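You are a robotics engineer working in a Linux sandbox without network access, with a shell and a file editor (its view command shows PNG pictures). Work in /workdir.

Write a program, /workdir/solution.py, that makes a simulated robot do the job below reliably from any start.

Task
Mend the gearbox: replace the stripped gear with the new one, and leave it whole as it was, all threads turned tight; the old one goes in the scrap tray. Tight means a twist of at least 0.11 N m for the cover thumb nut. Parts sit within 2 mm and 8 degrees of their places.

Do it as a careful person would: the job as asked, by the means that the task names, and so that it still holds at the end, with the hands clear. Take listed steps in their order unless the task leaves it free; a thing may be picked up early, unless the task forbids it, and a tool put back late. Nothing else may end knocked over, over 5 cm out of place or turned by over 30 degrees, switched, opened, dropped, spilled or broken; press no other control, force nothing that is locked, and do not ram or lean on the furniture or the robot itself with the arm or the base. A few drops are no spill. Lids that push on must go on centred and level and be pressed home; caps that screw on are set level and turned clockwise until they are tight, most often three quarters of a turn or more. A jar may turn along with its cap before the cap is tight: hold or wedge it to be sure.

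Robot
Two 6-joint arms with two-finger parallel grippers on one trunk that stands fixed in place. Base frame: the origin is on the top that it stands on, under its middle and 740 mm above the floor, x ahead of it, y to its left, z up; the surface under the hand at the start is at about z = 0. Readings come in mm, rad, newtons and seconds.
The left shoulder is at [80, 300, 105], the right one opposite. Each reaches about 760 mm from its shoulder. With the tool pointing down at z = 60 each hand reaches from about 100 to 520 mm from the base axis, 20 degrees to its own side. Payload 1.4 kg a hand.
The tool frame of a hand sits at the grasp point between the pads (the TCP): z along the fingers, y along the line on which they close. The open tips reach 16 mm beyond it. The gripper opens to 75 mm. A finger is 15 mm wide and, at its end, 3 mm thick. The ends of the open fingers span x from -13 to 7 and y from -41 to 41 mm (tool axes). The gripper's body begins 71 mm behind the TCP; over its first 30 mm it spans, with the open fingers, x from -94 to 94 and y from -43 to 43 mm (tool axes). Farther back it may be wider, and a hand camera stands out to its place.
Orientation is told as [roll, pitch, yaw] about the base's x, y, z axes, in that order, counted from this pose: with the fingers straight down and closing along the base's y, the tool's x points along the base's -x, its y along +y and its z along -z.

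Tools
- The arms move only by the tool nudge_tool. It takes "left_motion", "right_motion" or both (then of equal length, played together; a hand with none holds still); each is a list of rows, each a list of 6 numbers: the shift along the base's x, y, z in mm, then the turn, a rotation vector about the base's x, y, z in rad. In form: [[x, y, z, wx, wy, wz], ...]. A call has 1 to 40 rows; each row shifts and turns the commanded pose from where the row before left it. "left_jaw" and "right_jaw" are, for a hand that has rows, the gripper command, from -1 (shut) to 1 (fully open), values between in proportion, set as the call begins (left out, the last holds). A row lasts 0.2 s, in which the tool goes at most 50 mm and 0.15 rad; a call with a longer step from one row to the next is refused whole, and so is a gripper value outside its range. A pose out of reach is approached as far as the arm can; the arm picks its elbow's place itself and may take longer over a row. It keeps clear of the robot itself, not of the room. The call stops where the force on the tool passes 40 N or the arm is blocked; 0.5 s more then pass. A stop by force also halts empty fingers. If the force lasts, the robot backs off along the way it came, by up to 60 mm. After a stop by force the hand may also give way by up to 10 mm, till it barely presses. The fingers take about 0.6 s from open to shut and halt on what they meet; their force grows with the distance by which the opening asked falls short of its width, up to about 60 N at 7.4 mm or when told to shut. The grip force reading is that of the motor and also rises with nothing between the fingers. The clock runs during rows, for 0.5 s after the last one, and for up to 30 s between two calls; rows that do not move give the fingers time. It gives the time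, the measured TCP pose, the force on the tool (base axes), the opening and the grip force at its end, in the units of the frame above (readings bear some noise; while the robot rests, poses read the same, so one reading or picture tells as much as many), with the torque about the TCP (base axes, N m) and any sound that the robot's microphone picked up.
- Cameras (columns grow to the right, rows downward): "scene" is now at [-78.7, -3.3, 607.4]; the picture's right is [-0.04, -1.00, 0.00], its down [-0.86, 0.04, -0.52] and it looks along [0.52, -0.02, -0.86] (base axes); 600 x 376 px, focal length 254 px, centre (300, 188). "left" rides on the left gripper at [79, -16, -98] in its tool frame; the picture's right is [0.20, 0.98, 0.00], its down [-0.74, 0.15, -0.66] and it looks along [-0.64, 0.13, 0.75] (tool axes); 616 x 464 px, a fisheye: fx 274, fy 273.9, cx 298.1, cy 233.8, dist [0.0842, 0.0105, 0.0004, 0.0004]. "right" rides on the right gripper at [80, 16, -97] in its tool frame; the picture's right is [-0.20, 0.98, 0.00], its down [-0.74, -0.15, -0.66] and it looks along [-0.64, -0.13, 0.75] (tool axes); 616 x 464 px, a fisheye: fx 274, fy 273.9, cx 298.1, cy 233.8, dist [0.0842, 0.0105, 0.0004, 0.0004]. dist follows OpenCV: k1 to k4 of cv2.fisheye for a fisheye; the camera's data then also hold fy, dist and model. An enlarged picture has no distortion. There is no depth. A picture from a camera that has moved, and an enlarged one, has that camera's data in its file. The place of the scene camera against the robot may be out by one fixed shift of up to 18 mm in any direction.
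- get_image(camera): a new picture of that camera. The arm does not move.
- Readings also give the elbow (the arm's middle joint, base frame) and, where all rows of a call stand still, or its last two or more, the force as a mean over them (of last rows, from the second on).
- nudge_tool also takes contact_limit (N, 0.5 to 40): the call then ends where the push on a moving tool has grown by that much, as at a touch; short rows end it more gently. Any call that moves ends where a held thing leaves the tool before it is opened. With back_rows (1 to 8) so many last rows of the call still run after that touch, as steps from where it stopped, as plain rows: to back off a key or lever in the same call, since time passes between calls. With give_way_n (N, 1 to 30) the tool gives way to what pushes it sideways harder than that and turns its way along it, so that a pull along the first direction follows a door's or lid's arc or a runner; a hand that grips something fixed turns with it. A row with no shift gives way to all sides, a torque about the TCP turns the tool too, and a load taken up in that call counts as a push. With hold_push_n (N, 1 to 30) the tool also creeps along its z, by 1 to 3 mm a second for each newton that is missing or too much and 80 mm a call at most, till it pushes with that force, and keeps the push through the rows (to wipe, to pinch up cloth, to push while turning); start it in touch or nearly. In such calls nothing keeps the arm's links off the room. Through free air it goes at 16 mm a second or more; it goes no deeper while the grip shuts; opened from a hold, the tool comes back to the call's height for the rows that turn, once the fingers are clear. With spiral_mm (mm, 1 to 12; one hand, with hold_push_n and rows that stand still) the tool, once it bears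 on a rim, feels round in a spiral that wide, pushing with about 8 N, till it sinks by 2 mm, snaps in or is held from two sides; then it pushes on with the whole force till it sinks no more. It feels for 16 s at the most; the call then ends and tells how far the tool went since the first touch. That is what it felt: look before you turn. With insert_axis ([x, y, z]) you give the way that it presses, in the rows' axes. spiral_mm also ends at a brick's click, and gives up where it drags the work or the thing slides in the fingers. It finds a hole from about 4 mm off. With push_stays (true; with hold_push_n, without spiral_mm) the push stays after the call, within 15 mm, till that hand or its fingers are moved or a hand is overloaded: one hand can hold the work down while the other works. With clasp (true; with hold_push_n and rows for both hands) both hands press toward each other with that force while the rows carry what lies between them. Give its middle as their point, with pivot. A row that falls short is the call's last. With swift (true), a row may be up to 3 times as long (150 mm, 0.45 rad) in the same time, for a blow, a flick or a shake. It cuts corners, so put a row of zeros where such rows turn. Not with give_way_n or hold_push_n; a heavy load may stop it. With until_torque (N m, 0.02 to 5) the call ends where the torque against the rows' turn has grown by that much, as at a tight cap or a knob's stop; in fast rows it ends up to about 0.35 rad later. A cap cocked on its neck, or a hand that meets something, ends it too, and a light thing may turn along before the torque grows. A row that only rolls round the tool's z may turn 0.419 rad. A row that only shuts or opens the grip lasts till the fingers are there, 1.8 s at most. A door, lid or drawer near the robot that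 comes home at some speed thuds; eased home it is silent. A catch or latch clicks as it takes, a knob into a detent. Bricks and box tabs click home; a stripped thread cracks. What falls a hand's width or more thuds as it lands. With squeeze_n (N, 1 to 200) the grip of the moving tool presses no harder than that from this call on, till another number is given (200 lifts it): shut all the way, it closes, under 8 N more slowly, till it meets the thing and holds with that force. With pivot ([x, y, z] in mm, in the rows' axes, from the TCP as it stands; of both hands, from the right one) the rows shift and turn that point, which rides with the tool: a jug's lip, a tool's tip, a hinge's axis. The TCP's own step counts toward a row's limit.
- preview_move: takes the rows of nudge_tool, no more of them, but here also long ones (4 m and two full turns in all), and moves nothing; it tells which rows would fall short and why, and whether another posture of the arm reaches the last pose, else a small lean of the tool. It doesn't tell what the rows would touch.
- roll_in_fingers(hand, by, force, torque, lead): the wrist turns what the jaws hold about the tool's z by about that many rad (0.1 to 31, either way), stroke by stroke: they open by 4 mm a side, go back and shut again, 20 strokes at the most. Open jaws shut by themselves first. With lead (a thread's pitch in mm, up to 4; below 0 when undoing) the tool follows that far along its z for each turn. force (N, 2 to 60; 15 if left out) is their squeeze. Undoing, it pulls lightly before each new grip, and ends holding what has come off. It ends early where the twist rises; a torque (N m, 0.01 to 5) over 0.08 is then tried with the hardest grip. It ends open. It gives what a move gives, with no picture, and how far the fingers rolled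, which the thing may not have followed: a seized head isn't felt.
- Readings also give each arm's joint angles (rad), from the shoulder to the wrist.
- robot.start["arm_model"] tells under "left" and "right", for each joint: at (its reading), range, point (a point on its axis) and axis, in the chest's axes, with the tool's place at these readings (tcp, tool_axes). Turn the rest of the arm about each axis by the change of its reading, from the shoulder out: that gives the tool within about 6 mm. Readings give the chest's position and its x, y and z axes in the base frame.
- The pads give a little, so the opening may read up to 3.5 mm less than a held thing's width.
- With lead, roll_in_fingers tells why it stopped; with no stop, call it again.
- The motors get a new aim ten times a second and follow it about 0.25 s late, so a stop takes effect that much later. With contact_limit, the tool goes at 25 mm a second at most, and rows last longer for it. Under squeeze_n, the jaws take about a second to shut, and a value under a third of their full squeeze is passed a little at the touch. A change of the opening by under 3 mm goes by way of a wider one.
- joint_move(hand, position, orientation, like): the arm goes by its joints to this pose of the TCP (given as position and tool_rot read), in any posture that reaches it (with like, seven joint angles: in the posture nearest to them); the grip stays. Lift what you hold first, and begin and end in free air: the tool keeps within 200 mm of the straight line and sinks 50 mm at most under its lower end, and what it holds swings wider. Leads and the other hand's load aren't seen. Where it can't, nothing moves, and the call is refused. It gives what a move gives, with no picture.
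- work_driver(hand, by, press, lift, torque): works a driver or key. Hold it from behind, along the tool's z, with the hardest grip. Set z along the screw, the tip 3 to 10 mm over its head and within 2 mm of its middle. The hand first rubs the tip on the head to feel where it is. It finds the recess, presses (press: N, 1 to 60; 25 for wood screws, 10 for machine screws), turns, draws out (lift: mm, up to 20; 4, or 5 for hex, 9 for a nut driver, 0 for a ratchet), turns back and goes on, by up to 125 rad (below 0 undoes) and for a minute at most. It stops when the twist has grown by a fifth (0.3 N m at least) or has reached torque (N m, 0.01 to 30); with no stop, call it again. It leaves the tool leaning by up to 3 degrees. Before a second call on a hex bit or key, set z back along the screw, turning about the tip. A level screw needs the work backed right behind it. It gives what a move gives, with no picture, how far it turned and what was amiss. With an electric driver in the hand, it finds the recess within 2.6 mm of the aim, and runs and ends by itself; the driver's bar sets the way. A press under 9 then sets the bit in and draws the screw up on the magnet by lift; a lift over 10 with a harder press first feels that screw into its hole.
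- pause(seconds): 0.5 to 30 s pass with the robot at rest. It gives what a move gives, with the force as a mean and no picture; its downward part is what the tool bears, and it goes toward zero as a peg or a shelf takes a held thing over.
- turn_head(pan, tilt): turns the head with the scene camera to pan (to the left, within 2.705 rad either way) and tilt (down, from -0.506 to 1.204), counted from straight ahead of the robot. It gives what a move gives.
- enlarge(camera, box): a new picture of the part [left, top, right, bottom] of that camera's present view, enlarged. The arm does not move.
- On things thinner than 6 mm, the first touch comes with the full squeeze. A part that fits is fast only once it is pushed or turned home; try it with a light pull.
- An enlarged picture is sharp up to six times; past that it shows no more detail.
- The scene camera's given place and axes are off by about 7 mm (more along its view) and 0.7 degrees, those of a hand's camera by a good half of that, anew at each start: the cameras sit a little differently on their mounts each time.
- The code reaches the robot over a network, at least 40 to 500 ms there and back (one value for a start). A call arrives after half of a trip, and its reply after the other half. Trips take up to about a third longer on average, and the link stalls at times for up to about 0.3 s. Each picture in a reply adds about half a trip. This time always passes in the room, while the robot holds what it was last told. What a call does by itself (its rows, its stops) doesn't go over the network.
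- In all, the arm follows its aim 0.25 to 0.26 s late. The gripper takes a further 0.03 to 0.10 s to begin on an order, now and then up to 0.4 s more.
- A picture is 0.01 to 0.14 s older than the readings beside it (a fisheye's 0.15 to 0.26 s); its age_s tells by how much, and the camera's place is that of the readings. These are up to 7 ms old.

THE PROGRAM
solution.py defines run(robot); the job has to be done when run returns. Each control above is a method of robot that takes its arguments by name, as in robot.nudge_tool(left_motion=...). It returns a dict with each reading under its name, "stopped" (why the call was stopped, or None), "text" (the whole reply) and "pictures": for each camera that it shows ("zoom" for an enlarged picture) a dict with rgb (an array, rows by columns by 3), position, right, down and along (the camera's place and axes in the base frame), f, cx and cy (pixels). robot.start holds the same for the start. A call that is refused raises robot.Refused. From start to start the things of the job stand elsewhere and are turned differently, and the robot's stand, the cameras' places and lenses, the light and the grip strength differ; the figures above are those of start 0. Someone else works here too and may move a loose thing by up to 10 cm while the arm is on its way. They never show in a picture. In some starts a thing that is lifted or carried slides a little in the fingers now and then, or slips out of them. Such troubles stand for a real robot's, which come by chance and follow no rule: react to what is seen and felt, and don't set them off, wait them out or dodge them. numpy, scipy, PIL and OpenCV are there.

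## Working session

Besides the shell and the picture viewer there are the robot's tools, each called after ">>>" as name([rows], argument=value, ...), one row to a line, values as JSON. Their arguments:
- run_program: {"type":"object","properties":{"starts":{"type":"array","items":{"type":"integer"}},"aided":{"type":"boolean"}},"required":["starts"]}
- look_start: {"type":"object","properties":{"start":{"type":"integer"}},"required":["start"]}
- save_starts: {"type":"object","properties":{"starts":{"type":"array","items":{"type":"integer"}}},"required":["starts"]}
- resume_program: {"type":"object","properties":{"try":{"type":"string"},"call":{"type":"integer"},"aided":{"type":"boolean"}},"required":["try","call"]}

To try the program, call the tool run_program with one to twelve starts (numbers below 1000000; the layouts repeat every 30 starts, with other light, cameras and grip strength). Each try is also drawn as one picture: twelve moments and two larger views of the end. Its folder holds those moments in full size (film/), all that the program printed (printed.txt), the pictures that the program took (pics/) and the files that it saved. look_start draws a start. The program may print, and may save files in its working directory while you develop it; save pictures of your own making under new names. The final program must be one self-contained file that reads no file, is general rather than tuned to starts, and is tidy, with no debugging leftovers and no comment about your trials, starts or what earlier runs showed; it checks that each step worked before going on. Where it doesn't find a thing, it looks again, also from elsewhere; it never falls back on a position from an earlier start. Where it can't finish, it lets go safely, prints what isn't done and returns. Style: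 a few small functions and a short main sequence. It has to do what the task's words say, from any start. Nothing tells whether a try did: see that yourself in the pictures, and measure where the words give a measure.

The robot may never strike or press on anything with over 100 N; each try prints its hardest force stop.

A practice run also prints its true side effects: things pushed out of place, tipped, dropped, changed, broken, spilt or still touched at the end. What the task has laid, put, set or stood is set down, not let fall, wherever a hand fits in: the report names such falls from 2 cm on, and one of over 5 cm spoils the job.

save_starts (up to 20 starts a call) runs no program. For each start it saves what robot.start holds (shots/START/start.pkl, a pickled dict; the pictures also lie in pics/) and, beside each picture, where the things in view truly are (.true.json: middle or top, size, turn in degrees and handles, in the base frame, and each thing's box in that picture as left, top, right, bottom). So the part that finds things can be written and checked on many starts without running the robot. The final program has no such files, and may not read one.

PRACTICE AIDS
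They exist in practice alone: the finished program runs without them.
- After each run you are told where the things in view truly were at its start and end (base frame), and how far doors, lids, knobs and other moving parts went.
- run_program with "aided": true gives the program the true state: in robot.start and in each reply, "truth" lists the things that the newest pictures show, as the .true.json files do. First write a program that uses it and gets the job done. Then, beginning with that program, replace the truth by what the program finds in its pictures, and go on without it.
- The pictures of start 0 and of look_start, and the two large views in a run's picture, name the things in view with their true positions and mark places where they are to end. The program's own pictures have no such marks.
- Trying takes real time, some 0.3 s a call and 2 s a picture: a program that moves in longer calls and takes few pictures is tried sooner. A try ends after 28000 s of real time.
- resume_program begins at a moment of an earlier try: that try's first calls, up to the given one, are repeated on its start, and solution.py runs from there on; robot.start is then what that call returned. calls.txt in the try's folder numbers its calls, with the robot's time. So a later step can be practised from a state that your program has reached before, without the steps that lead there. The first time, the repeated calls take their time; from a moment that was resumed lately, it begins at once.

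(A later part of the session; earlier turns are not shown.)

```bash
cd /workdir; cat build.sh; ls; ls src tools; cat src/10_geometry.py src/20_vision.py src/30_models.py
```

```text
#!/bin/bash
# usage: build.sh [checkpoint.pkl]
cat src/[1-8]*.py tools/devrun.py > solution.py
if [ -n "$1" ]; then echo "BLOB='$(base64 -w0 $1)'" >> solution.py; else echo "BLOB=None" >> solution.py; fi
cat exp.py >> solution.py
python3 -c "import ast;ast.parse(open('solution.py').read())"
python3 -m pyflakes solution.py 2>/dev/null | head
build.sh
exp.py
pics
runs
shots
solution.py
src
start0
tools
view
src:
10_geometry.py
20_vision.py
30_models.py
40_arm.py
50_sight.py
60_bench.py
70_steps.py
80_main.py

tools:
ba.py
ba0.py
dev.py
devrun.py
e1.py
e2.py
ed.py
exp_drop.py
exp_full.py
exp_main.py
exp_old.py
f1.py
f2.py
f3.py
f4.py
f5.py
g1.py
g2.py
g3.py
kin.py
lib0.py
m.py
m1.py
m2.py
m3.py
m4.py
m5.py
m6.py
m7.py
m8.py
m9.py
mont.py
src_037
sum.py
survey.py
t.py
t2.py
tk.py
from dataclasses import dataclass
from functools import cache, cached_property
from itertools import islice, product

import cv2
import numpy as np
from scipy.ndimage import binary_fill_holes, binary_opening, distance_transform_edt, gaussian_filter
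from scipy.optimize import least_squares
from scipy.spatial.transform import Rotation

# ---------------------------------------------------------------- poses (4 x 4, mm and rad)

X, Y, Z = np.eye(3)
DOWN = np.diag([-1.0, 1.0, -1.0])
LEVER = 100.0                                   # mm that weigh as much as one rad


def pose(position=(0, 0, 0), axes=np.eye(3)):
    T = np.eye(4)
    T[:3, :3], T[:3, 3] = axes, position
    return T


def turn(vector):
    return cv2.Rodrigues(np.array(vector, float))[0]


def twist(six):
    return pose(six[:3], turn(six[3:]))


def inverse(T):
    return pose(-T[:3, :3].T @ T[:3, 3], T[:3, :3].T)


def carry(T, points):
    return np.asarray(points, float) @ T[:3, :3].T + T[:3, 3]


def step_between(A, B):
    """Shift and rotation vector, in the outer frame, that take pose A to pose B."""
    return np.r_[B[:3, 3] - A[:3, 3], Rotation.from_matrix(B[:3, :3] @ A[:3, :3].T).as_rotvec()]


def stepped(T, six):
    return pose(T[:3, 3] + six[:3], turn(six[3:]) @ T[:3, :3])


def shifted(T, shift):
    return pose(T[:3, 3] + shift, T[:3, :3])


def unit(v):
    v = np.asarray(v, float)
    return v / np.maximum(np.linalg.norm(v, axis=-1, keepdims=True), 1e-9)


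def length(v):
    return np.linalg.norm(v, axis=-1)


def yaw_of(T):
    return np.arctan2(-T[0, 1], T[1, 1])


def tilt_of(T):
    return np.arccos(np.clip(T[2, 2], -1, 1))


def wrapped(angle, period=2 * np.pi):
    return (angle + period / 2) % period - period / 2


# ---------------------------------------------------------------- pictures and edge fitting

# Mixes of red, green and blue that rise from the inside of an outline to its outside.
DARK, BRIGHT, BLACK = np.full(3, 1 / 3), np.full(3, -1 / 3), np.array([-0.5, 0, 1])
NOT_GREEN, BRASS, BLUE = np.array([-1.0, 1, 0]), np.array([-0.7, 0, 0.7]), np.array([1.0, 0, -1])


class Picture:
    """A camera's picture; `read` is the camera's pose as the robot reads it."""

    cast = np.zeros(2)                          # the light's tint, as logs of green over red and over blue

    def __init__(self, data):
        self.rgb = np.asarray(data["rgb"], np.float32)
        axes = Rotation.from_matrix(np.column_stack([data["right"], data["down"], data["along"]]))
        self.read = pose(data["position"], axes.as_matrix())
        self.focal = np.array([data["f"], data.get("fy", data["f"])])
        self.centre = np.array([data["cx"], data["cy"]]) - 0.5
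        self.dist = data["dist"] if data.get("model") == "fisheye" else None
        self.size = np.array(self.rgb.shape[1::-1])

    def bent(self, angle):
        return angle * np.polyval([*self.dist[::-1], 1], angle ** 2)

    def pixel(self, q):
        """Pixels of points given in the camera's frame."""
        q = np.asarray(q, float)
        if self.dist is None:
            return q[..., :2] / np.maximum(q[..., 2:], 1e-3) * self.focal + self.centre
        angle = np.arctan2(length(q[..., :2]), q[..., 2])
        return unit(q[..., :2]) * self.bent(angle)[..., None] * self.focal + self.centre

    def ray(self, pixel):
        """Unit rays, in the camera's frame, through pixels."""
        flat = (np.asarray(pixel, float) - self.centre) / self.focal
        angle = np.arctan(length(flat))
        if self.dist is not None:
            angles = np.linspace(0, 1.8, 400)
            angle = np.interp(length(flat), self.bent(angles), angles)
        return np.concatenate([unit(flat) * np.sin(angle)[..., None], np.cos(angle)[..., None]], -1)

    def holds(self, pixel, margin=2):
        return np.all((pixel >= margin) & (pixel < self.size - 1 - margin), -1)

    @cached_property
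    def tint(self):
        smooth = np.log(cv2.GaussianBlur(self.rgb, (0, 0), 0.8) + 6)
        return smooth[..., 1:2] - smooth[..., ::2]

    def coloured(self, colour):
        """The mask of one colour: mat (the green bench), other, brass, red or glare."""
        over_red, over_blue = (self.tint - self.cast).transpose(2, 0, 1)
        mat = (over_red > 0.12) & (np.abs(over_blue - 0.1) < 0.2)
        return {"mat": mat, "other": ~mat, "brass": (over_blue > 0.5) & (over_red > -0.9),
                "red": (over_red < -0.5) & (over_blue < 0.3), "glare": self.rgb[..., :2].min(2) > 240}[colour]

    def covered_by(self, T, *bodies, grown=0):
        """The mask of convex bodies, given by their points in the frame T."""
        mask = np.zeros(self.rgb.shape[:2], np.uint8)
        for points in bodies:
            pixels = self.pixel(carry(T, points)).clip(-5000, 5000).astype(np.int32)
            cv2.fillConvexPoly(mask, cv2.convexHull(pixels), 1)
        return cv2.distanceTransform(1 - mask, cv2.DIST_L2, 3) <= grown

    def sample(self, pixel, image=None):
        """Interpolated values at pixels."""
        image = self.rgb if image is None else np.asarray(image, np.float32)
        flat = np.asarray(pixel, np.float32).reshape(-1, 2)
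        grid = np.resize(flat, (len(flat) // 1024 + 1, 1024, 2))
        values = cv2.remap(image, grid, None, cv2.INTER_LINEAR, borderMode=cv2.BORDER_REPLICATE)
        return values.reshape(-1, *image.shape[2:])[:len(flat)].reshape(*np.shape(pixel)[:-1], *image.shape[2:])


def edges(points, tangents, outward, mix):
    """Edge samples as rows: point, tangent, outward direction, colour mix."""
    return np.hstack(np.broadcast_arrays(points, tangents, outward, mix)).astype(float)


def line(a, b, outward, mix, spacing=2.5):
    a, b = np.asarray(a, float), np.asarray(b, float)
    count = max(2, int(length(b - a) / spacing))
    share = (np.arange(count)[:, None] + 0.5) / count
    return edges(a + share * (b - a), unit(b - a), outward, mix)


def circle(centre, radius, mix, count=24):
    angle = np.arange(count) * 2 * np.pi / count
    radial = np.column_stack([np.cos(angle), np.sin(angle), 0 * angle])
    return edges(np.add(centre, radius * radial), np.cross(Z, radial), radial, mix)


def rectangle(half_x, half_y, z, mix, spacing=2.5):
    sides = []
    for s in (-1, 1):
        sides.append(line((s * half_x, 1.5 - half_y, z), (s * half_x, half_y - 1.5, z), s * X, mix, spacing))
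        sides.append(line((1.5 - half_x, s * half_y, z), (half_x - 1.5, s * half_y, z), s * Y, mix, spacing))
    return np.vstack(sides)


def box_contour(half_x, half_y, low, high, eye, mix):
    """The upper and upright edges that bound a box as seen from `eye`."""
    top = rectangle(half_x, half_y, high, mix)
    parts = [top[np.sum((eye - top[:, :3]) * top[:, 6:9], 1) < 0]]
    for sx in (-1, 1):
        for sy in (-1, 1):
            if (sx * eye[0] > half_x) != (sy * eye[1] > half_y):
                x, y = sx * half_x, sy * half_y
                parts.append(line((x, y, low + 1), (x, y, high - 1), unit((sx, sy, 0)), mix))
    return np.vstack(parts)


def flanks(centre, radius, low, high, eye, mix, spacing=1.5):
    """The two lines that bound an upright cylinder as seen from `eye`."""
    side = unit(np.cross(Z, np.r_[eye[:2] - centre[:2], 0] + 1e-6))
    feet = [np.r_[centre[:2], 0] + s * radius * side for s in (-1, 1)]
    return np.vstack([line(f + low * Z, f + high * Z, s * side, mix, spacing) for f, s in zip(feet, (-1, 1))])


def behind_box(points, eye, low, high):
    """Which points an axis-aligned box hides from `eye`."""
    way = eye - points + 1e-9
    near, far = np.sort([(low - points) / way, (high - points) / way], 0)
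    enter, leave = np.maximum(near.max(1), 0), np.minimum(far.min(1), 1)
    return (leave - enter) * length(way) > 0.6


def find_edges(picture, T, rows, reach):
    """Search across each edge sample. Returns pixels, normals, offsets to the best edge, strengths."""
    at = picture.pixel(carry(T, rows[:, :3]))
    along = unit(picture.pixel(carry(T, rows[:, :3] + 0.1 * rows[:, 3:6])) - at)
    out = picture.pixel(carry(T, rows[:, :3] + 0.1 * rows[:, 6:9])) - at
    normal = along[:, ::-1] * (1, -1)
    normal *= np.where(np.sum(normal * out, 1) < 0, -1, 1)[:, None]
    steps = np.arange(-reach - 1, reach + 1.1, 0.5)
    grid = at[:, None] + steps[:, None] * normal[:, None]
    colour = sum(picture.sample(grid + k * along[:, None]) for k in (-1, 0, 1)) / 3
    profile = np.einsum("nsc,nc->ns", colour, rows[:, 9:])
    rise = profile[:, 4:] - profile[:, :-4]
    offsets = steps[2:-2]
    peak = (rise[:, 1:-1] >= rise[:, :-2]) & (rise[:, 1:-1] > rise[:, 2:])
    merit = np.where(peak, np.sqrt(np.maximum(rise[:, 1:-1], 0)) * np.exp(-0.5 * (offsets[1:-1] / reach) ** 2), 0)
    index, best = np.arange(len(rows)), merit.argmax(1) + 1
    before, here, after = (rise[index, best + k] for k in (-1, 0, 1))
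    fine = np.clip(0.25 * (before - after) / np.minimum(before - 2 * here + after, -1e-6), -0.25, 0.25)
    return at, normal, offsets[best] + fine, np.where(merit.max(1) > 0, here, 0)


def fit_outline(picture, T, outline, spread, reaches=(6, 4, 2.5, 2, 1.5), hidden=None):
    """Refine the pose T of a thing in the camera's frame, so that its outline lies on the picture's edges.

    `outline(eye)` gives the edge samples; `spread` is how far T may be off, in the thing's own axes;
    `hidden` masks pixels that show something else. Returns the pose and the share of matched samples.
    """
    spread, total, share = np.asarray(spread, float), np.zeros(6), 0.0
    for reach in reaches:
        rows = outline(inverse(T)[:3, 3])
        at = picture.pixel(carry(T, rows[:, :3]))
        seen = picture.holds(at, 3)
        if hidden is not None:
            seen &= picture.sample(at, hidden) == 0
        rows = rows[seen]
        if len(rows) < 8:
            return T, 0.0
        at, normal, offset, strength = find_edges(picture, T, rows, reach)
        slopes = np.column_stack([np.sum((picture.pixel(carry(T @ twist(1e-4 * e), rows[:, :3])) - at) * normal, 1)
                                  for e in np.eye(6)]) / 1e-4 * spread
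        trust, change = np.clip((strength - 4) / 12, 0, 1), np.zeros(6)
        for width in (reach, 0.5 * reach, 0.35 * reach, 0.35 * reach):
            weight = trust / (1 + ((offset - slopes @ change) / width) ** 2) ** 2 / (0.5 * reach) ** 2
            change = np.linalg.solve(slopes.T * weight @ slopes + np.eye(6), slopes.T * weight @ offset - total)
        total += change
        T = T @ twist(change * spread)
        share = np.mean(trust * (np.abs(offset - slopes @ change) < 1.0))
    return T, share


def fit_hull(picture, camera, mask, T, points, spread, hidden):
    """Refine the pose T of a thing, so that its `points` reach as far as its `mask` in every direction.

    Returns the pose and the misfit: the mean miss in mm, with a share for straying from T.
    """
    contours = cv2.findContours(mask.astype(np.uint8), cv2.RETR_EXTERNAL, cv2.CHAIN_APPROX_SIMPLE)[0]
    if not contours:
        return T, np.inf
    compass, view = circle((0, 0, 0), 1, DARK, 36)[:, :2], inverse(camera)
    extent = (np.vstack(contours)[:, 0] @ compass.T).max(0) + 0.5
    spread, total, hidden = np.asarray(spread, float), np.zeros(6), hidden.astype(np.float32)
    per_pixel = length(T[:3, 3] - camera[:3, 3]) / picture.focal[0]
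    for width in (4, 2, 1, 0.6, 0.4, 0.3, 0.3):
        pixels = picture.pixel(carry(view @ T, points))
        outermost = (pixels @ compass.T).argmax(0)
        at = pixels[outermost]
        seen = picture.holds(at) & (picture.sample(at, hidden) == 0)
        if seen.sum() < 15:
            return T, np.inf
        miss = (extent - np.sum(at * compass, 1)) * per_pixel
        moved = [picture.pixel(carry(view @ stepped(T, 1e-4 * e), points[outermost])) for e in np.eye(6)]
        slopes = np.sum((np.array(moved) - at) * compass, 2).T / 1e-4 * spread * per_pixel
        weight = seen / (1 + (miss / width) ** 2) / width ** 2
        change = np.linalg.solve(slopes.T * weight @ slopes + np.eye(6), slopes.T * weight @ miss - total)
        total += change
        T = stepped(T, change * spread)
    return T, np.abs(miss - slopes @ change)[seen].mean() + 0.02 * total @ total


def find_mark(picture, T, mark, reach):
    """Find a round mark on a thing whose pose in the camera's frame is about T.

    Returns how far the mark lies from its place, in the thing's axes, and its likeness from 0 to 1.
    """
    centre, radius, band, sense = mark
    step = band / 12
    count = int((reach + radius + band) / step)
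    offsets = step * np.dstack(np.meshgrid(*[np.arange(-count, count + 1)] * 2, [0]))
    image = np.log(picture.sample(picture.pixel(carry(T, centre + offsets))).mean(2) + 20)
    rim = count - int((radius + band) / step)
    beyond = length(offsets[rim:-rim, rim:-rim]) - radius
    support = (np.abs(beyond) < band) / np.sum(np.abs(beyond) < band)
    pattern = sense * np.tanh(beyond / 0.2)
    pattern -= np.sum(pattern * support)
    variance = cv2.filter2D(image ** 2, -1, support) - cv2.filter2D(image, -1, support) ** 2
    likeness = cv2.filter2D(image, -1, pattern * support) / np.sqrt((variance + 0.003) * np.sum(pattern ** 2 * support))
    best = np.unravel_index(np.where(length(offsets) < reach, likeness, -1).argmax(), image.shape)
    return offsets[best], likeness[best]

# ---------------------------------------------------------------- shapes
# The gearbox's frame: origin on the bench under the cover's middle, y along the row of gears, z up.

STUDS = np.array([[0, -42.0, 0], [0, 42.0, 0]])
OUTPUT_PIN = np.array([0, -20.0, 0])
COVER_HALF, COVER_TOP, DECK, STUD_TOP = (19.0, 49.0), 80.5, 47.0, 86.0
NUT_RADIUS, NUT_HEIGHT = 8.0, 14.0
PAD = np.array([1.0, 0, 16.5])                  # the middle of the fingertips in the tool's frame


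def finger_outline(gap):
    """Both fingers' contours in the tool's frame, seen with the jaws wide apart."""
    def finger(s):
        def at(x, thickness, z):
            return x, s * (gap / 2 + thickness), z
        return np.vstack([line(at(6.5, 0.5, 16), at(6.5, 2, 16), Z, DARK, 0.4),
                          line(at(6.5, 2.4, 14.5), at(6.5, 6.85, -9), s * Y, DARK, 1.5),
                          line(at(6.5, 7.8, -12.5), at(6.5, 15.2, -30), s * Y, DARK, 1.5),
                          line(at(4, 0, 16.8), at(-3.5, 0, 16.7), Z, DARK, 1.5),
                          line(at(-6.1, 0, 15), at(-20.7, 0, -2), -X, DARK, 1.5)])
    return np.vstack([finger(-1), finger(1)])


def finger_mask(picture, tool, gap):
    """The pixels that the fingers and the gripper's body may cover; `tool` is given in the camera's frame."""
    lower = [(7.5, -1, 17.5), (7.5, 3, 17.5), (-5.5, -1, 17.5), (-5.5, 3, 17.5), (7.5, 8, -11), (7.5, -1, -11), (-30, -1, -11)]
    upper = lower[4:] + [(7.5, 30, -58), (7.5, -1, -58), (-68, -1, -58)]
    fingers = [(np.array(part) + (0, gap / 2, 0)) * (1, s, 1) for s in (-1, 1) for part in (lower, upper)]
    return picture.covered_by(tool, *fingers, [(x, y, z) for x in (-90, 9) for y in (-70, 0, 70) for z in (-56, -75)])


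@cache
def hand_points(gap):
    """Points on the fingers, on the bars that carry them and on the underside of the gripper's body and camera."""
    fingers = [(x, side * (gap / 2 + thickness), PAD[2] - rise)
               for rise in (0, 6, 12, 20, 28, 40, 52) for x in np.linspace(-4.5 - 0.88 * rise, 7, 2 + rise // 7)
               for thickness in (0, 2.2 + 0.195 * rise + 0.23 * max(rise - 27, 0)) for side in (-1, 1)]
    bars = [(x, y * (gap / 2 + 28), -47) for x in np.linspace(-94, 7, 16) for y in np.linspace(-1, 1, 17)]
    body = [(x, y, -71) for x in np.linspace(-100, 20, 16) for y in np.linspace(-43, 43, 11)]
    return np.array(fingers + bars + body + [(x, y, -82) for x in (65, 85, 105) for y in (-5, 15, 35)])


def rings(*sizes):
    """Points on level circles, each given by its radius and height."""
    return np.vstack([circle(height * Z, radius, DARK, 48)[:, :3] for radius, height in sizes])


def corners(half_x, half_y, low, high):
    return np.array([(x, y, z) for x in (-half_x, half_x) for y in (-half_y, half_y) for z in (low, high)], float)


def gearbox_outline(eye, covered=True):
    """The edges of the gearbox that can be seen from `eye`."""
    top = COVER_TOP if covered else DECK
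    parts = [rectangle(34.85, 74.8, 4.9, NOT_GREEN), rectangle(18.05, 64.05, 26.8, DARK), rectangle(*COVER_HALF, 38.3, BLUE)]
    if covered:
        parts += [box_contour(*COVER_HALF, 39, top, eye, DARK), circle(OUTPUT_PIN + COVER_TOP * Z, 9, BRIGHT)]
    else:
        parts += [rectangle(16.75, 46.8, 48, -BLUE)] + [flanks(stud, 2, 50, 82, eye, BRIGHT) for stud in STUDS]
    for sx in (-1, 1):
        for sy in (-1, 1):
            parts += [circle((27 * sx, 68 * sy, 8), 1.37, DARK, 8), circle((10 * sx, 58 * sy, 30), 1.03, DARK, 8),
                      circle((10 * sx, 58 * sy, 30), 2.39, BRIGHT, 8)]
    rows = np.vstack(parts)
    blocks = [((-19, -49, 5), (19, 49, top - 0.1)), ((-17.5, -63.5, 5), (17.5, 63.5, 26.5))]
    if covered:
        blocks += [(stud + (-8, -8, COVER_TOP), stud + (8, 8, COVER_TOP + NUT_HEIGHT)) for stud in STUDS]
    hidden = np.any([behind_box(rows[:, :3], eye, np.array(low), np.array(high)) for low, high in blocks], 0)
    return rows[~hidden]


def cover_outline(eye):
    """The edges that bound the loose cover as seen from `eye`, and the ring on it."""
    foot, height = rectangle(*COVER_HALF, 0, BLACK), COVER_TOP - DECK
    return np.vstack([box_contour(*COVER_HALF, 0, height, eye, BLACK), circle(OUTPUT_PIN + height * Z, 9, BRIGHT),
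                      foot[np.sum((eye - foot[:, :3]) * foot[:, 6:9], 1) > 0]])


def gearbox_blocks(covered):
    """Half width, half length and height of the blocks that hold the gearbox."""
    upper = [(*COVER_HALF, COVER_TOP), (8, 50, 95)] if covered else [(*COVER_HALF, 49), (13, 34, 70), (4, 45, 87)]
    return [(35, 75, 8), (18, 64, 30)] + upper


@dataclass(eq=False)
class Part:
    """A part that comes off. Its frame stands on the middle of its underside, with z along its hole."""

    name: str
    seat: np.ndarray            # where it belongs
    entry: float                # the height at which it meets its pin or stud
    colour: str
    hull: np.ndarray            # points that span what shows in that colour
    rests: tuple                # the tilts, in degrees, at which it can lie on the bench
    neck: float                 # the height of the fingertips on it when it stands upright
    ledge: float                # the height of what is under the fingertips then
    width: float                # the gap between the fingers then
    waist: tuple = None         # height and width of the grip on it when it does not stand upright
    mark: tuple = None          # a round mark on top: centre, radius, band, 1 if dark inside and -1 if bright
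    play: float = 1.0           # about how far off its pin or stud it may be and still go on
    fitted: bool = True
    place: np.ndarray = None    # its pose on the bench, if known
    seen: np.ndarray = None     # where it last was, if it is lost
    held: np.ndarray = None     # its pose in the tool's frame
    gap: float = 0.0

    @property
    def body(self):
        return np.vstack([self.hull, self.hull * (1, 1, 0)])

    @property
    def radius(self):
        return length(self.hull[:, :2]).max()

    @property
    def round(self):
        return self.waist is not None


def thumb_nut(stud):
    return Part("thumb nut", stud + COVER_TOP * Z, STUD_TOP + 0.6, "brass", rings((6.8, 0), (8, 2), (8, 12), (6.8, 14)),
                (0, 90), 4.5, 0, 14.7, waist=(7, 14.7), play=1.7)


def middle_gear(name, colour, fitted):
    return Part(name, np.array([0, -1.3, 55]), 70, colour, rings((13.45, 0), (13.45, 4), (7.05, 14)),
                (0, 124, 180), 5.5, 4, 10.4, waist=(2, 24), fitted=fitted)


def output_gear():
    return Part("output gear", OUTPUT_PIN + 59 * Z, 73.8, "other", rings((13.45, 6), (6.5, 14), (4, 27.3)),
                (0, 118), 7.5, 6, 12.4, waist=(3, 24), mark=(27.3 * Z, 1.33, 1.3, 1))


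def gear_cover():
    return Part("cover", DECK * Z, 57.2, "other", corners(*COVER_HALF, 33.5, 33.5),
                (0,), 17, 0, 37.6, mark=(OUTPUT_PIN + 33.5 * Z, 9, 3, -1))
```

```bash
cd /workdir; cat src/40_arm.py src/50_sight.py
```

```text
# ---------------------------------------------------------------- the arm

JOINTS = [0, 1, 3, 4, 5, 6]
STICK = np.radians([0.25, 0.5, 0.42, 0.35, 0.33, 0.38])     # about how far each joint trails its command
FINE = [1, 3, 4, 5]                             # the shoulder and the wrist
WEIGHT = np.r_[1, 1, 1, LEVER, LEVER, LEVER]
WIDE_VIEW = [150, 20, 450, 290]
ALONG = np.pi / 2                               # the hand's yaw at the gearbox: jaws across it


class Trouble(Exception):
    """A step could not be done."""


class Arm:
    """One arm, moved by true poses of its tool in the gearbox's frame.

    The readings are off by centimetres and degrees, so the arm learns its joints' offsets and the
    gearbox's place from pictures of the gearbox, and its camera's place from its own fingertips.
    """

    def __init__(self, robot, hand):
        self.robot, self.hand = robot, hand
        model, chest = robot.start["arm_model"][hand], np.array(robot.start["chest position"])
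        self.zero = np.array(model["at"])[JOINTS]
        self.limits = (np.array(model["range"])[JOINTS] + (0.025, -0.025)).T
        self.points = np.array(model["point"])[JOINTS] + chest
        self.axes = unit(np.array(model["axis"])[JOINTS])
        self.home = pose(model["tcp"] + chest, Rotation.from_matrix(np.array(model["tool_axes"]).T).as_matrix())
        self.q, self.goal, self.lead, self.stick = self.zero, self.zero, np.zeros(6), STICK
        self.doubt = np.diag([1.0, 0.1]) * STICK[:, None, None] ** 2
        self.load = None                        # the part in the fingers
        self.take(robot.start)
        self.lens = Picture(robot.start["pictures"][hand])
        self.camera, self.camera_fit = inverse(self.read) @ self.lens.read, 0.0
        self.bench, self.offsets, self.rest, self.sightings = np.eye(4), np.zeros(6), np.zeros(6), []
        self.first_bench, self.wall = self.bench, -np.inf

    def chain(self, q):
        """The tool's pose in the base frame at joint angles q, and its Jacobian."""
        T, axes, points = np.eye(4), [], []
        for axis, point, angle in zip(self.axes, self.points, q - self.zero):
            axes.append(T[:3, :3] @ axis)
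            points.append(carry(T, point))
            R = turn(axis * angle)
            T = T @ pose(point - R @ point, R)
        T = T @ self.home
        return T, np.hstack([np.cross(axes, T[:3, 3] - points), axes]).T

    def angles(self, T, q):
        """The joint angles near q that put the tool at T (base frame), and how far they miss it."""
        before = np.inf
        for _ in range(40):
            here, jacobian = self.chain(q)
            miss, jacobian = step_between(here, T) * WEIGHT, jacobian * WEIGHT[:, None]
            if length(miss) < 0.005 or abs(before - length(miss)) < 0.02 * length(miss):
                break
            before = length(miss)
            change = np.linalg.solve(jacobian.T @ jacobian + 10 * np.eye(6), jacobian.T @ miss)
            q = q + change * min(1, 0.4 / np.abs(change).max())
        return q, length(miss)

    def take(self, reply):
        self.reply = reply
        reading = {key: reply[f"{self.hand}_{key}"] for key in ("position", "tool_rot", "joint angles")}
        self.read = pose(reading["position"], Rotation.from_euler("xyz", reading["tool_rot"]).as_matrix() @ DOWN)
        self.q = self.angles(self.read, np.array(reading["joint angles"])[JOINTS])[0]
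        self.gap = reply[f"{self.hand}_finger_gap"]
        self.force = np.array(reply.get(f"{self.hand}_mean force", reply[f"{self.hand}_force"]))
        self.torque = np.array(reply[f"{self.hand}_torque"])

    @property
    def tool(self):
        return inverse(self.bench) @ self.chain(self.q + self.offsets + self.rest)[0]

    @property
    def eye(self):
        return self.tool @ self.camera

    @property
    def carried(self):
        """Where the middle of the held part's underside is."""
        return carry(self.tool, self.load.held[:3, 3])

    @property
    def holds(self):
        return self.gap > self.load.gap - 4

    def in_range(self, q):
        middle = self.limits.mean(0)
        return middle + wrapped(q - middle)

    def aim(self, T):
        """The joint readings at which the tool truly is at T. With a joint at its end, the tool leans instead."""
        slip = self.offsets + self.rest
        q = self.in_range(self.angles(self.bench @ T, self.q + slip)[0] - slip)
        if np.all(np.clip(q, *self.limits) == q):
            return q
        return least_squares(lambda q: step_between(self.chain(q + slip)[0], self.bench @ T) * np.repeat([1, 20], 3),
                             np.clip(q, *self.limits), bounds=self.limits, max_nfev=20).x

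    def from_foot(self, point):
        """The level way (base frame) from the arm's first axis to a point."""
        return carry(self.bench, point)[..., :2] - self.points[0, :2]

    def margin(self, *poses, opening=45, foot=125):
        """How far (rad) the arm stays from its joints' ends, its own foot and the wall; below zero is out of reach."""
        slip, margins = self.offsets + self.rest, []
        for T in poses:
            way = self.from_foot(T[:3, 3])
            heading = np.arctan2(way[1], way[0])
            q, miss = self.angles(self.bench @ T, np.r_[heading, self.zero[1:]])
            q = self.in_range(q - slip)
            margins += [*(q - self.limits[0]), *(self.limits[1] - q), (length(way) - foot) / 300, 1 - 2 * miss]
            margins.append((carry(T, hand_points(opening))[:, 1].min() - self.wall - 17) / 300)
        return min(margins)

    def misses_itself(self, T):
        """Whether the tool can go down to T without meeting the robot. Near the arm's foot, the robot is asked."""
        if length(self.from_foot(T[:3, 3])) > 150:
            return True
        poses = [self.chain(q)[0] for q in (*np.linspace(self.q, self.aim(shifted(T, 90 * Z)), 5), self.aim(T))]
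        rows = [step_between(A, B).tolist() for A, B in zip(poses, poses[1:])]
        return "fall short" not in self.robot.preview_move(**{f"{self.hand}_motion": rows})["text"]

    def sighted(self, tool):
        """Learn from a picture that the tool is at this pose now."""
        self.sightings = [s for s in self.sightings if length(s[0] - self.q) > 0.12][-24:] + [(self.q, tool)]

        def misfit(x):
            bench = self.first_bench @ twist(x[:6])
            misses = [step_between(bench @ T, self.chain(q + x[6:])[0]) / np.repeat([1.0, 0.004], 3) for q, T in self.sightings]
            return np.concatenate(misses + [x / np.r_[25, 25, 4, 0.02, 0.02, 0.1, np.full(6, 0.035)]])

        start = np.r_[np.zeros(6), self.offsets]
        x = least_squares(misfit, start, x_scale=np.r_[WEIGHT[::-1], np.ones(6)], method="lm", max_nfev=40).x
        self.bench, self.offsets = self.first_bench @ twist(x[:6]), x[6:]
        self.rest = self.angles(self.bench @ tool, self.q + self.offsets)[0] - self.q - self.offsets

    def command(self, way, leads, jaw=None, squeeze=None, pace=30.0, first=0, rest=1, free=True, **options):
        """Move through the joint readings in `way`, the command ahead of each by its lead."""
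        start, poses, last = self.q, [self.chain(self.q + self.lead)[0]], self.q
        for q, lead in zip(way, leads):
            pieces = int(abs(q - last)[-1] / 1.5) + 1
            poses += [self.chain(last + (q - last) * (k + 1) / pieces + lead)[0] for k in range(pieces)]
            last = q
        rows = [np.zeros(6)] * first
        for A, B in zip(poses, poses[1:]):
            step = step_between(A, B)
            count = int(max(length(step[:3]) / pace, length(step[3:]) / (0.3 if options.get("swift") else 0.14))) + 1
            rows += [step / count] * count
        rows += [np.zeros(6)] * rest
        if jaw is not None:
            options[f"{self.hand}_jaw"] = float(np.clip(jaw / 37.5 - 1, -1, 1))
        if squeeze is not None:
            options["squeeze_n"] = float(squeeze)
        for row in range(0, len(rows), 40):
            self.take(self.robot.nudge_tool(**{f"{self.hand}_motion": np.array(rows[row:row + 40]).tolist()}, **options))
            if self.reply["stopped"] or any("out of reach" in key for key in self.reply):
                self.goal, self.lead = self.q, np.zeros(6)
                self.doubt[:, 0, 0] += 4 * STICK ** 2
                break
        else:
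            self.goal, self.lead = way[-1], way[-1] + leads[-1] - self.q
            if free:
                self.learn_friction(self.q - start, leads[-1])
        if self.load and not self.holds:
            raise Trouble(f"the {self.load.name} slipped out of the fingers")

    def learn_friction(self, moved, wanted):
        """In free air no joint trails its command by more than its friction, and a moving one by just that.

        A Kalman filter for each joint revises its lead and its friction by this.
        """
        self.doubt += np.diag([1.0, 0.02]) * (0.01 * STICK ** 2 + (0.012 * length(moved)) ** 2)[:, None, None]
        sliding = moved * np.sign(wanted) > 0.002
        sense = np.where(sliding, np.sign(wanted), np.sign(self.lead))
        slope = np.column_stack([np.ones(6), -sense]) * (sliding | (np.abs(self.lead) > self.stick))[:, None]
        share = np.einsum("jab,jb->ja", self.doubt, slope)
        gain = share / (np.sum(share * slope, 1) + 0.09 * STICK ** 2)[:, None]
        lead, stick = (gain * (sense * self.stick - self.lead)[:, None]).T
        self.lead, self.stick = self.lead + lead, np.clip(self.stick + stick, 0.4 * STICK, 2 * STICK)
        self.doubt -= gain[:, :, None] * share[:, None, :]

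    def move(self, *targets, **options):
        """Go through the targets along straight lines, each joint's command ahead by its friction."""
        start = np.where(np.abs(self.goal - self.q) < 0.01, self.goal, self.q)
        way = np.array([start] + [self.aim(T) for T in targets])
        leads = [np.clip(self.q + self.lead - start, -self.stick, self.stick)]
        for needed in np.diff(way, axis=0):
            leads.append(np.clip(leads[-1] + self.stick * needed / 0.001, -self.stick, self.stick))
        self.command(way, [leads[1], *leads[1:]], **options)

    def push(self, goal, least, stuck):
        """Send on the joints that miss their goal by more than `least`, stuck ones harder. Tells which stick."""
        start, needed = self.q, (goal - self.q) * (np.abs(goal - self.q) > least)
        sense = np.sign(needed)
        ahead = np.clip(sense * self.lead + 0.25 * self.stick * stuck, 0.75 * self.stick, 2 * self.stick)
        if needed.any():
            self.command([start + needed], [np.where(sense, sense * ahead, self.lead)], rest=0)
        return np.abs(self.q - start) < 0.3 * np.abs(needed)

    def settle(self, target, within=0.5, tries=4):
        """Close in on the target by the readings."""
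        stuck = False
        for _ in range(tries):
            if length(step_between(self.tool, target) * WEIGHT * (1, 1, 0.6, 0.5, 0.5, 0.3)) < within:
                return
            stuck = self.push(self.aim(target), 0.0006, stuck)

    def creep(self, point, shift, yaw):
        """Shift a point of the tool a little and turn it about the vertical, by the shoulder and the wrist alone."""
        T, jacobian = self.chain(self.q + self.offsets + self.rest)
        slopes = np.vstack([self.bench[:3, :3].T @ (jacobian[:3] + np.cross(jacobian[3:].T, T[:3, :3] @ point).T), jacobian[5]])
        goal, stuck = self.q.copy(), False
        goal[FINE] += np.linalg.solve(slopes[:, FINE], [*shift, yaw])
        for _ in range(3):
            stuck = self.push(np.clip(goal, *self.limits), (1, 0.003, 1, 0.0012, 0.0012, 0.003), stuck)

    def dip(self, depth):
        """Lower or lift the tool a little by the shoulder alone: that goes straighter than a move of all joints."""
        needed = -depth / self.chain(self.q)[1][2, 1] * np.eye(6)[1]
        lead = np.where(needed, np.sign(needed) * self.stick, self.lead)
        self.command([self.q, self.q + needed], [lead, lead], pace=2.5, free=False)

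    def sink(self, target, step=2.0):
        """Go down in steps to the target. Tells whether something held the tool up before."""
        heights = [self.tool[2, 3]]
        for above in np.arange(heights[0] - target[2, 3] - step, -step, -step):
            self.move(shifted(target, above * Z), free=False, rest=0)
            heights.append(self.tool[2, 3])
            stalled = len(heights) > 2 and heights[-3] - heights[-1] < 0.7 * step
            if stalled and heights[-1] - target[2, 3] - above > (step if self.force[2] > 3.5 else 9):
                return True
        return False

    def jaws(self, opening, squeeze=None, rest=4):
        self.command([self.goal], [self.q + self.lead - self.goal], jaw=opening, squeeze=squeeze, rest=rest, free=False)

    def picture(self, box=None):
        """A picture from the hand's camera, enlarged to `box` if one is given."""
        if box is None:
            return Picture(self.robot.get_image(camera=self.hand)["pictures"][self.hand])
        return Picture(self.robot.enlarge(camera=self.hand, box=[int(v) for v in box])["pictures"]["zoom"])

    def close_up(self, point, radius):
        """An enlarged picture that shows at least `radius` around a point."""
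        seen = carry(inverse(self.eye), point)
        half = np.clip(1.2 * radius * self.lens.focal[0] / length(seen), 45, 150)
        middle = np.clip(self.lens.pixel(seen), half, self.lens.size - half)
        return self.picture([*(middle - half), *(middle + half)])

    def calibrate(self, picture):
        """Find the camera's place on the hand from the open fingers."""
        rows, reaches = finger_outline(self.gap), np.array([4, 3, 2, 1.2, 0.8, 0.6, 0.5]) * picture.focal[0] / 130
        fits = [fit_outline(picture, inverse(self.camera) @ pose((x, y, 0)), lambda eye: rows, [4] * 3 + [0.004] * 3, reaches)
                for x in (-5, 0, 5) for y in (-4, 4)]
        tool, share = max(fits, key=lambda fit: fit[1])
        if share > max(self.camera_fit, 0.6):
            self.camera, self.camera_fit = inverse(tool), share
        note('calib', round(share, 2), inverse(tool)[:3, 3]) #dbg


def grasp(point, yaw=ALONG, lean=0.0, along=PAD):
    """The tool's pose, fingers down but for the lean, that puts the tool's point `along` at `point`."""
    axes = turn(yaw * Z) @ turn(-lean * Y) @ DOWN
    return pose(np.asarray(point, float) - axes @ along, axes)

# ---------------------------------------------------------------- finding things


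def blobs(mask, least):
    """Centres and areas of the patches of a mask."""
    count, _, stats, centres = cv2.connectedComponentsWithStats(mask.astype(np.uint8))
    return [(centres[i], stats[i, cv2.CC_STAT_AREA]) for i in range(1, count) if stats[i, cv2.CC_STAT_AREA] >= least]


def largest_patch(mask):
    _, labels, stats, _ = cv2.connectedComponentsWithStats(mask.astype(np.uint8))
    return mask & (labels == np.r_[0, stats[1:, cv2.CC_STAT_AREA]].argmax())


def balance_white(picture):
    """Take the light's tint from the green mat."""
    tint = picture.tint[(picture.tint[..., 0] > 0.1) & (np.abs(picture.tint[..., 1] - 0.1) < 0.3)]
    if len(tint) > 1000:
        Picture.cast = np.median(tint, 0) - (0.26, 0.1)


def on_level(picture, camera, pixel, height):
    """Where the rays through pixels meet the level plane at this height."""
    rays = picture.ray(pixel) @ camera[:3, :3].T
    return camera[:3, 3] + rays * ((height - camera[2, 3]) / np.minimum(rays[..., 2:], -0.02))


def find_gearbox(picture, camera, hidden=None):
    """Find the closed gearbox by its two nuts. Returns its pose in the camera's frame and the fit's quality."""
    best, spots = (None, 0.0), [on_level(picture, camera, centre, 90) for centre, _ in blobs(picture.coloured("brass"), 12)]
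    for a in spots:
        for b in spots:
            span = b - a
            if not 60 < length(span) < 115 or span[1] < 0.7 * length(span):
                continue
            middle = camera[:3, 3] + ((a + b) / 2 - camera[:3, 3]) * 84 / length(span)
            between = picture.pixel(carry(inverse(camera), a + np.outer([0.5, 0.6, 0.7], span) - 8 * Z))
            if picture.sample(between).mean() > 120:
                continue
            for tilt in [(x, y, 0) for x in (-0.07, 0, 0.07) for y in (-0.07, 0, 0.07)]:
                T = inverse(camera) @ pose(middle, turn(Z * np.arctan2(-span[0], span[1])) @ turn(tilt)) @ pose(-91 * Z)
                fit = fit_outline(picture, T, gearbox_outline, [9, 9, 6, 0.08, 0.08, 0.05], (14, 10, 6, 4, 2.5, 2, 1.5), hidden)
                best = max(best, fit, key=lambda f: f[1])
    return best


def colour_of(part, picture):
    """The pixels that could show this part."""
    if part.colour == "brass":
        return picture.coloured("brass") | picture.coloured("glare")
    return picture.coloured("other") & ~picture.coloured("brass") & ~picture.coloured("red")


def stances(part, point):
    """The poses in which a part could rest, on level ground, with its middle over this point of it."""
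    for tilt in np.radians(part.rests):
        for yaw in [0] if part.round and abs(np.sin(tilt)) < 0.1 else np.arange(12) * np.pi / 6:
            axes = turn(yaw * Z) @ turn(tilt * Y)
            body = part.body @ axes.T
            yield pose(np.r_[point[:2] - (body.min(0) + body.max(0))[:2] / 2, point[2] - body[:, 2].min()], axes)


def match(part, picture, camera, guess, spread, hidden):
    """Fit a part that lies near `guess` to a picture. Returns its pose and the misfit."""
    colour = binary_opening(colour_of(part, picture) & ~hidden, np.ones((3, 3)))
    per_mm = picture.focal[0] / length(guess[:3, 3] - camera[:3, 3])
    for reach in (12, 8, 5):
        expected = picture.covered_by(inverse(camera) @ guess, part.hull)
        mask = colour & picture.covered_by(inverse(camera) @ guess, part.hull, grown=reach * per_mm)
        if min(mask.sum(), (expected & ~hidden).sum()) < 0.2 * expected.sum() + 1:
            return guess, np.inf
        height = carry(guess, part.hull.mean(0))[2]
        here, there = (on_level(picture, camera, np.argwhere(m).mean(0)[::-1], height) for m in (expected & ~hidden, mask))
        guess = shifted(guess, there - here)
    T, misfit = fit_hull(picture, camera, mask, guess, part.hull, spread, hidden)
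    if part.mark and tilt_of(T) < 0.3:
        shift, likeness = find_mark(picture, inverse(camera) @ T, part.mark, 5)
        return T @ pose(shift * (likeness > 0.7)), misfit / 2 + max(0.85 - likeness, 0)
    return T, misfit


class Chart:
    """What the hand's camera has seen of the bench, cell by cell."""

    CELL, HALF = 4.0, 100
    cells = CELL * np.stack(np.meshgrid(*[np.arange(-HALF, HALF)] * 2, [0], indexing="ij"), -1)[:, :, 0]

    def __init__(self):
        self.seen, self.free, self.red = np.zeros((3, *self.cells.shape[:2]), bool)

    def index(self, points):
        return tuple(np.clip(np.round(points[..., :2] / self.CELL) + self.HALF, 0, 2 * self.HALF - 1).astype(int).T)

    def enter(self, picture, camera, hidden, known):
        """Enter a picture; `known` masks parts that are kept track of elsewhere."""
        for layer, mask, height in [(self.seen, ~hidden, 0), (self.free, picture.coloured("mat") | known, 0),
                                    (self.red, picture.coloured("red"), 11)]:
            points = carry(inverse(camera), self.cells + height * Z)
            pixels = picture.pixel(points)
            shown = picture.holds(pixels) & (picture.sample(pixels, hidden) == 0) & (length(points) < 460)
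            layer[shown] = picture.sample(pixels, mask)[shown] > 0.5

    def heights(self, covered, parts):
        """How high things may stand: broad ones, such as the leaflet, are taken to rise toward their middle."""
        depth = self.CELL * distance_transform_edt(self.seen & ~self.free & ~binary_fill_holes(self.red))
        heights = np.where(self.free, 0, np.clip(1.4 * depth, 28, 260))
        for half_x, half_y, height in gearbox_blocks(covered):
            heights[np.all(np.abs(self.cells[..., :2]) <= (half_x + 2, half_y + 2), -1)] = height
        for part in parts:
            body = carry(part.place, part.body)
            outline = cv2.convexHull(np.column_stack(self.index(body)[::-1]).astype(np.int32))
            cv2.fillConvexPoly(heights, outline, body[:, 2].max())
        return heights

    def clearance(self, heights, points):
        """How far the points stay above whatever stands under them."""
        under = heights[self.index(points)]
        return np.where(under > 0, points[:, 2] - under, np.inf).min()

    def edge(self):
        """How far the bench is known to reach to the right; a wall may stand there."""
        return self.cells[0, self.free.sum(0) > 8, 1].min(initial=0)

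    def tray(self):
        """The middle of the red tray, or None."""
        depth = self.CELL * distance_transform_edt(binary_fill_holes(self.red))
        middles = self.cells[depth > max(depth.max() - 5, 30)]
        return middles.mean(0) if len(middles) and np.ptp(middles, axis=0).max() < 60 else None
```

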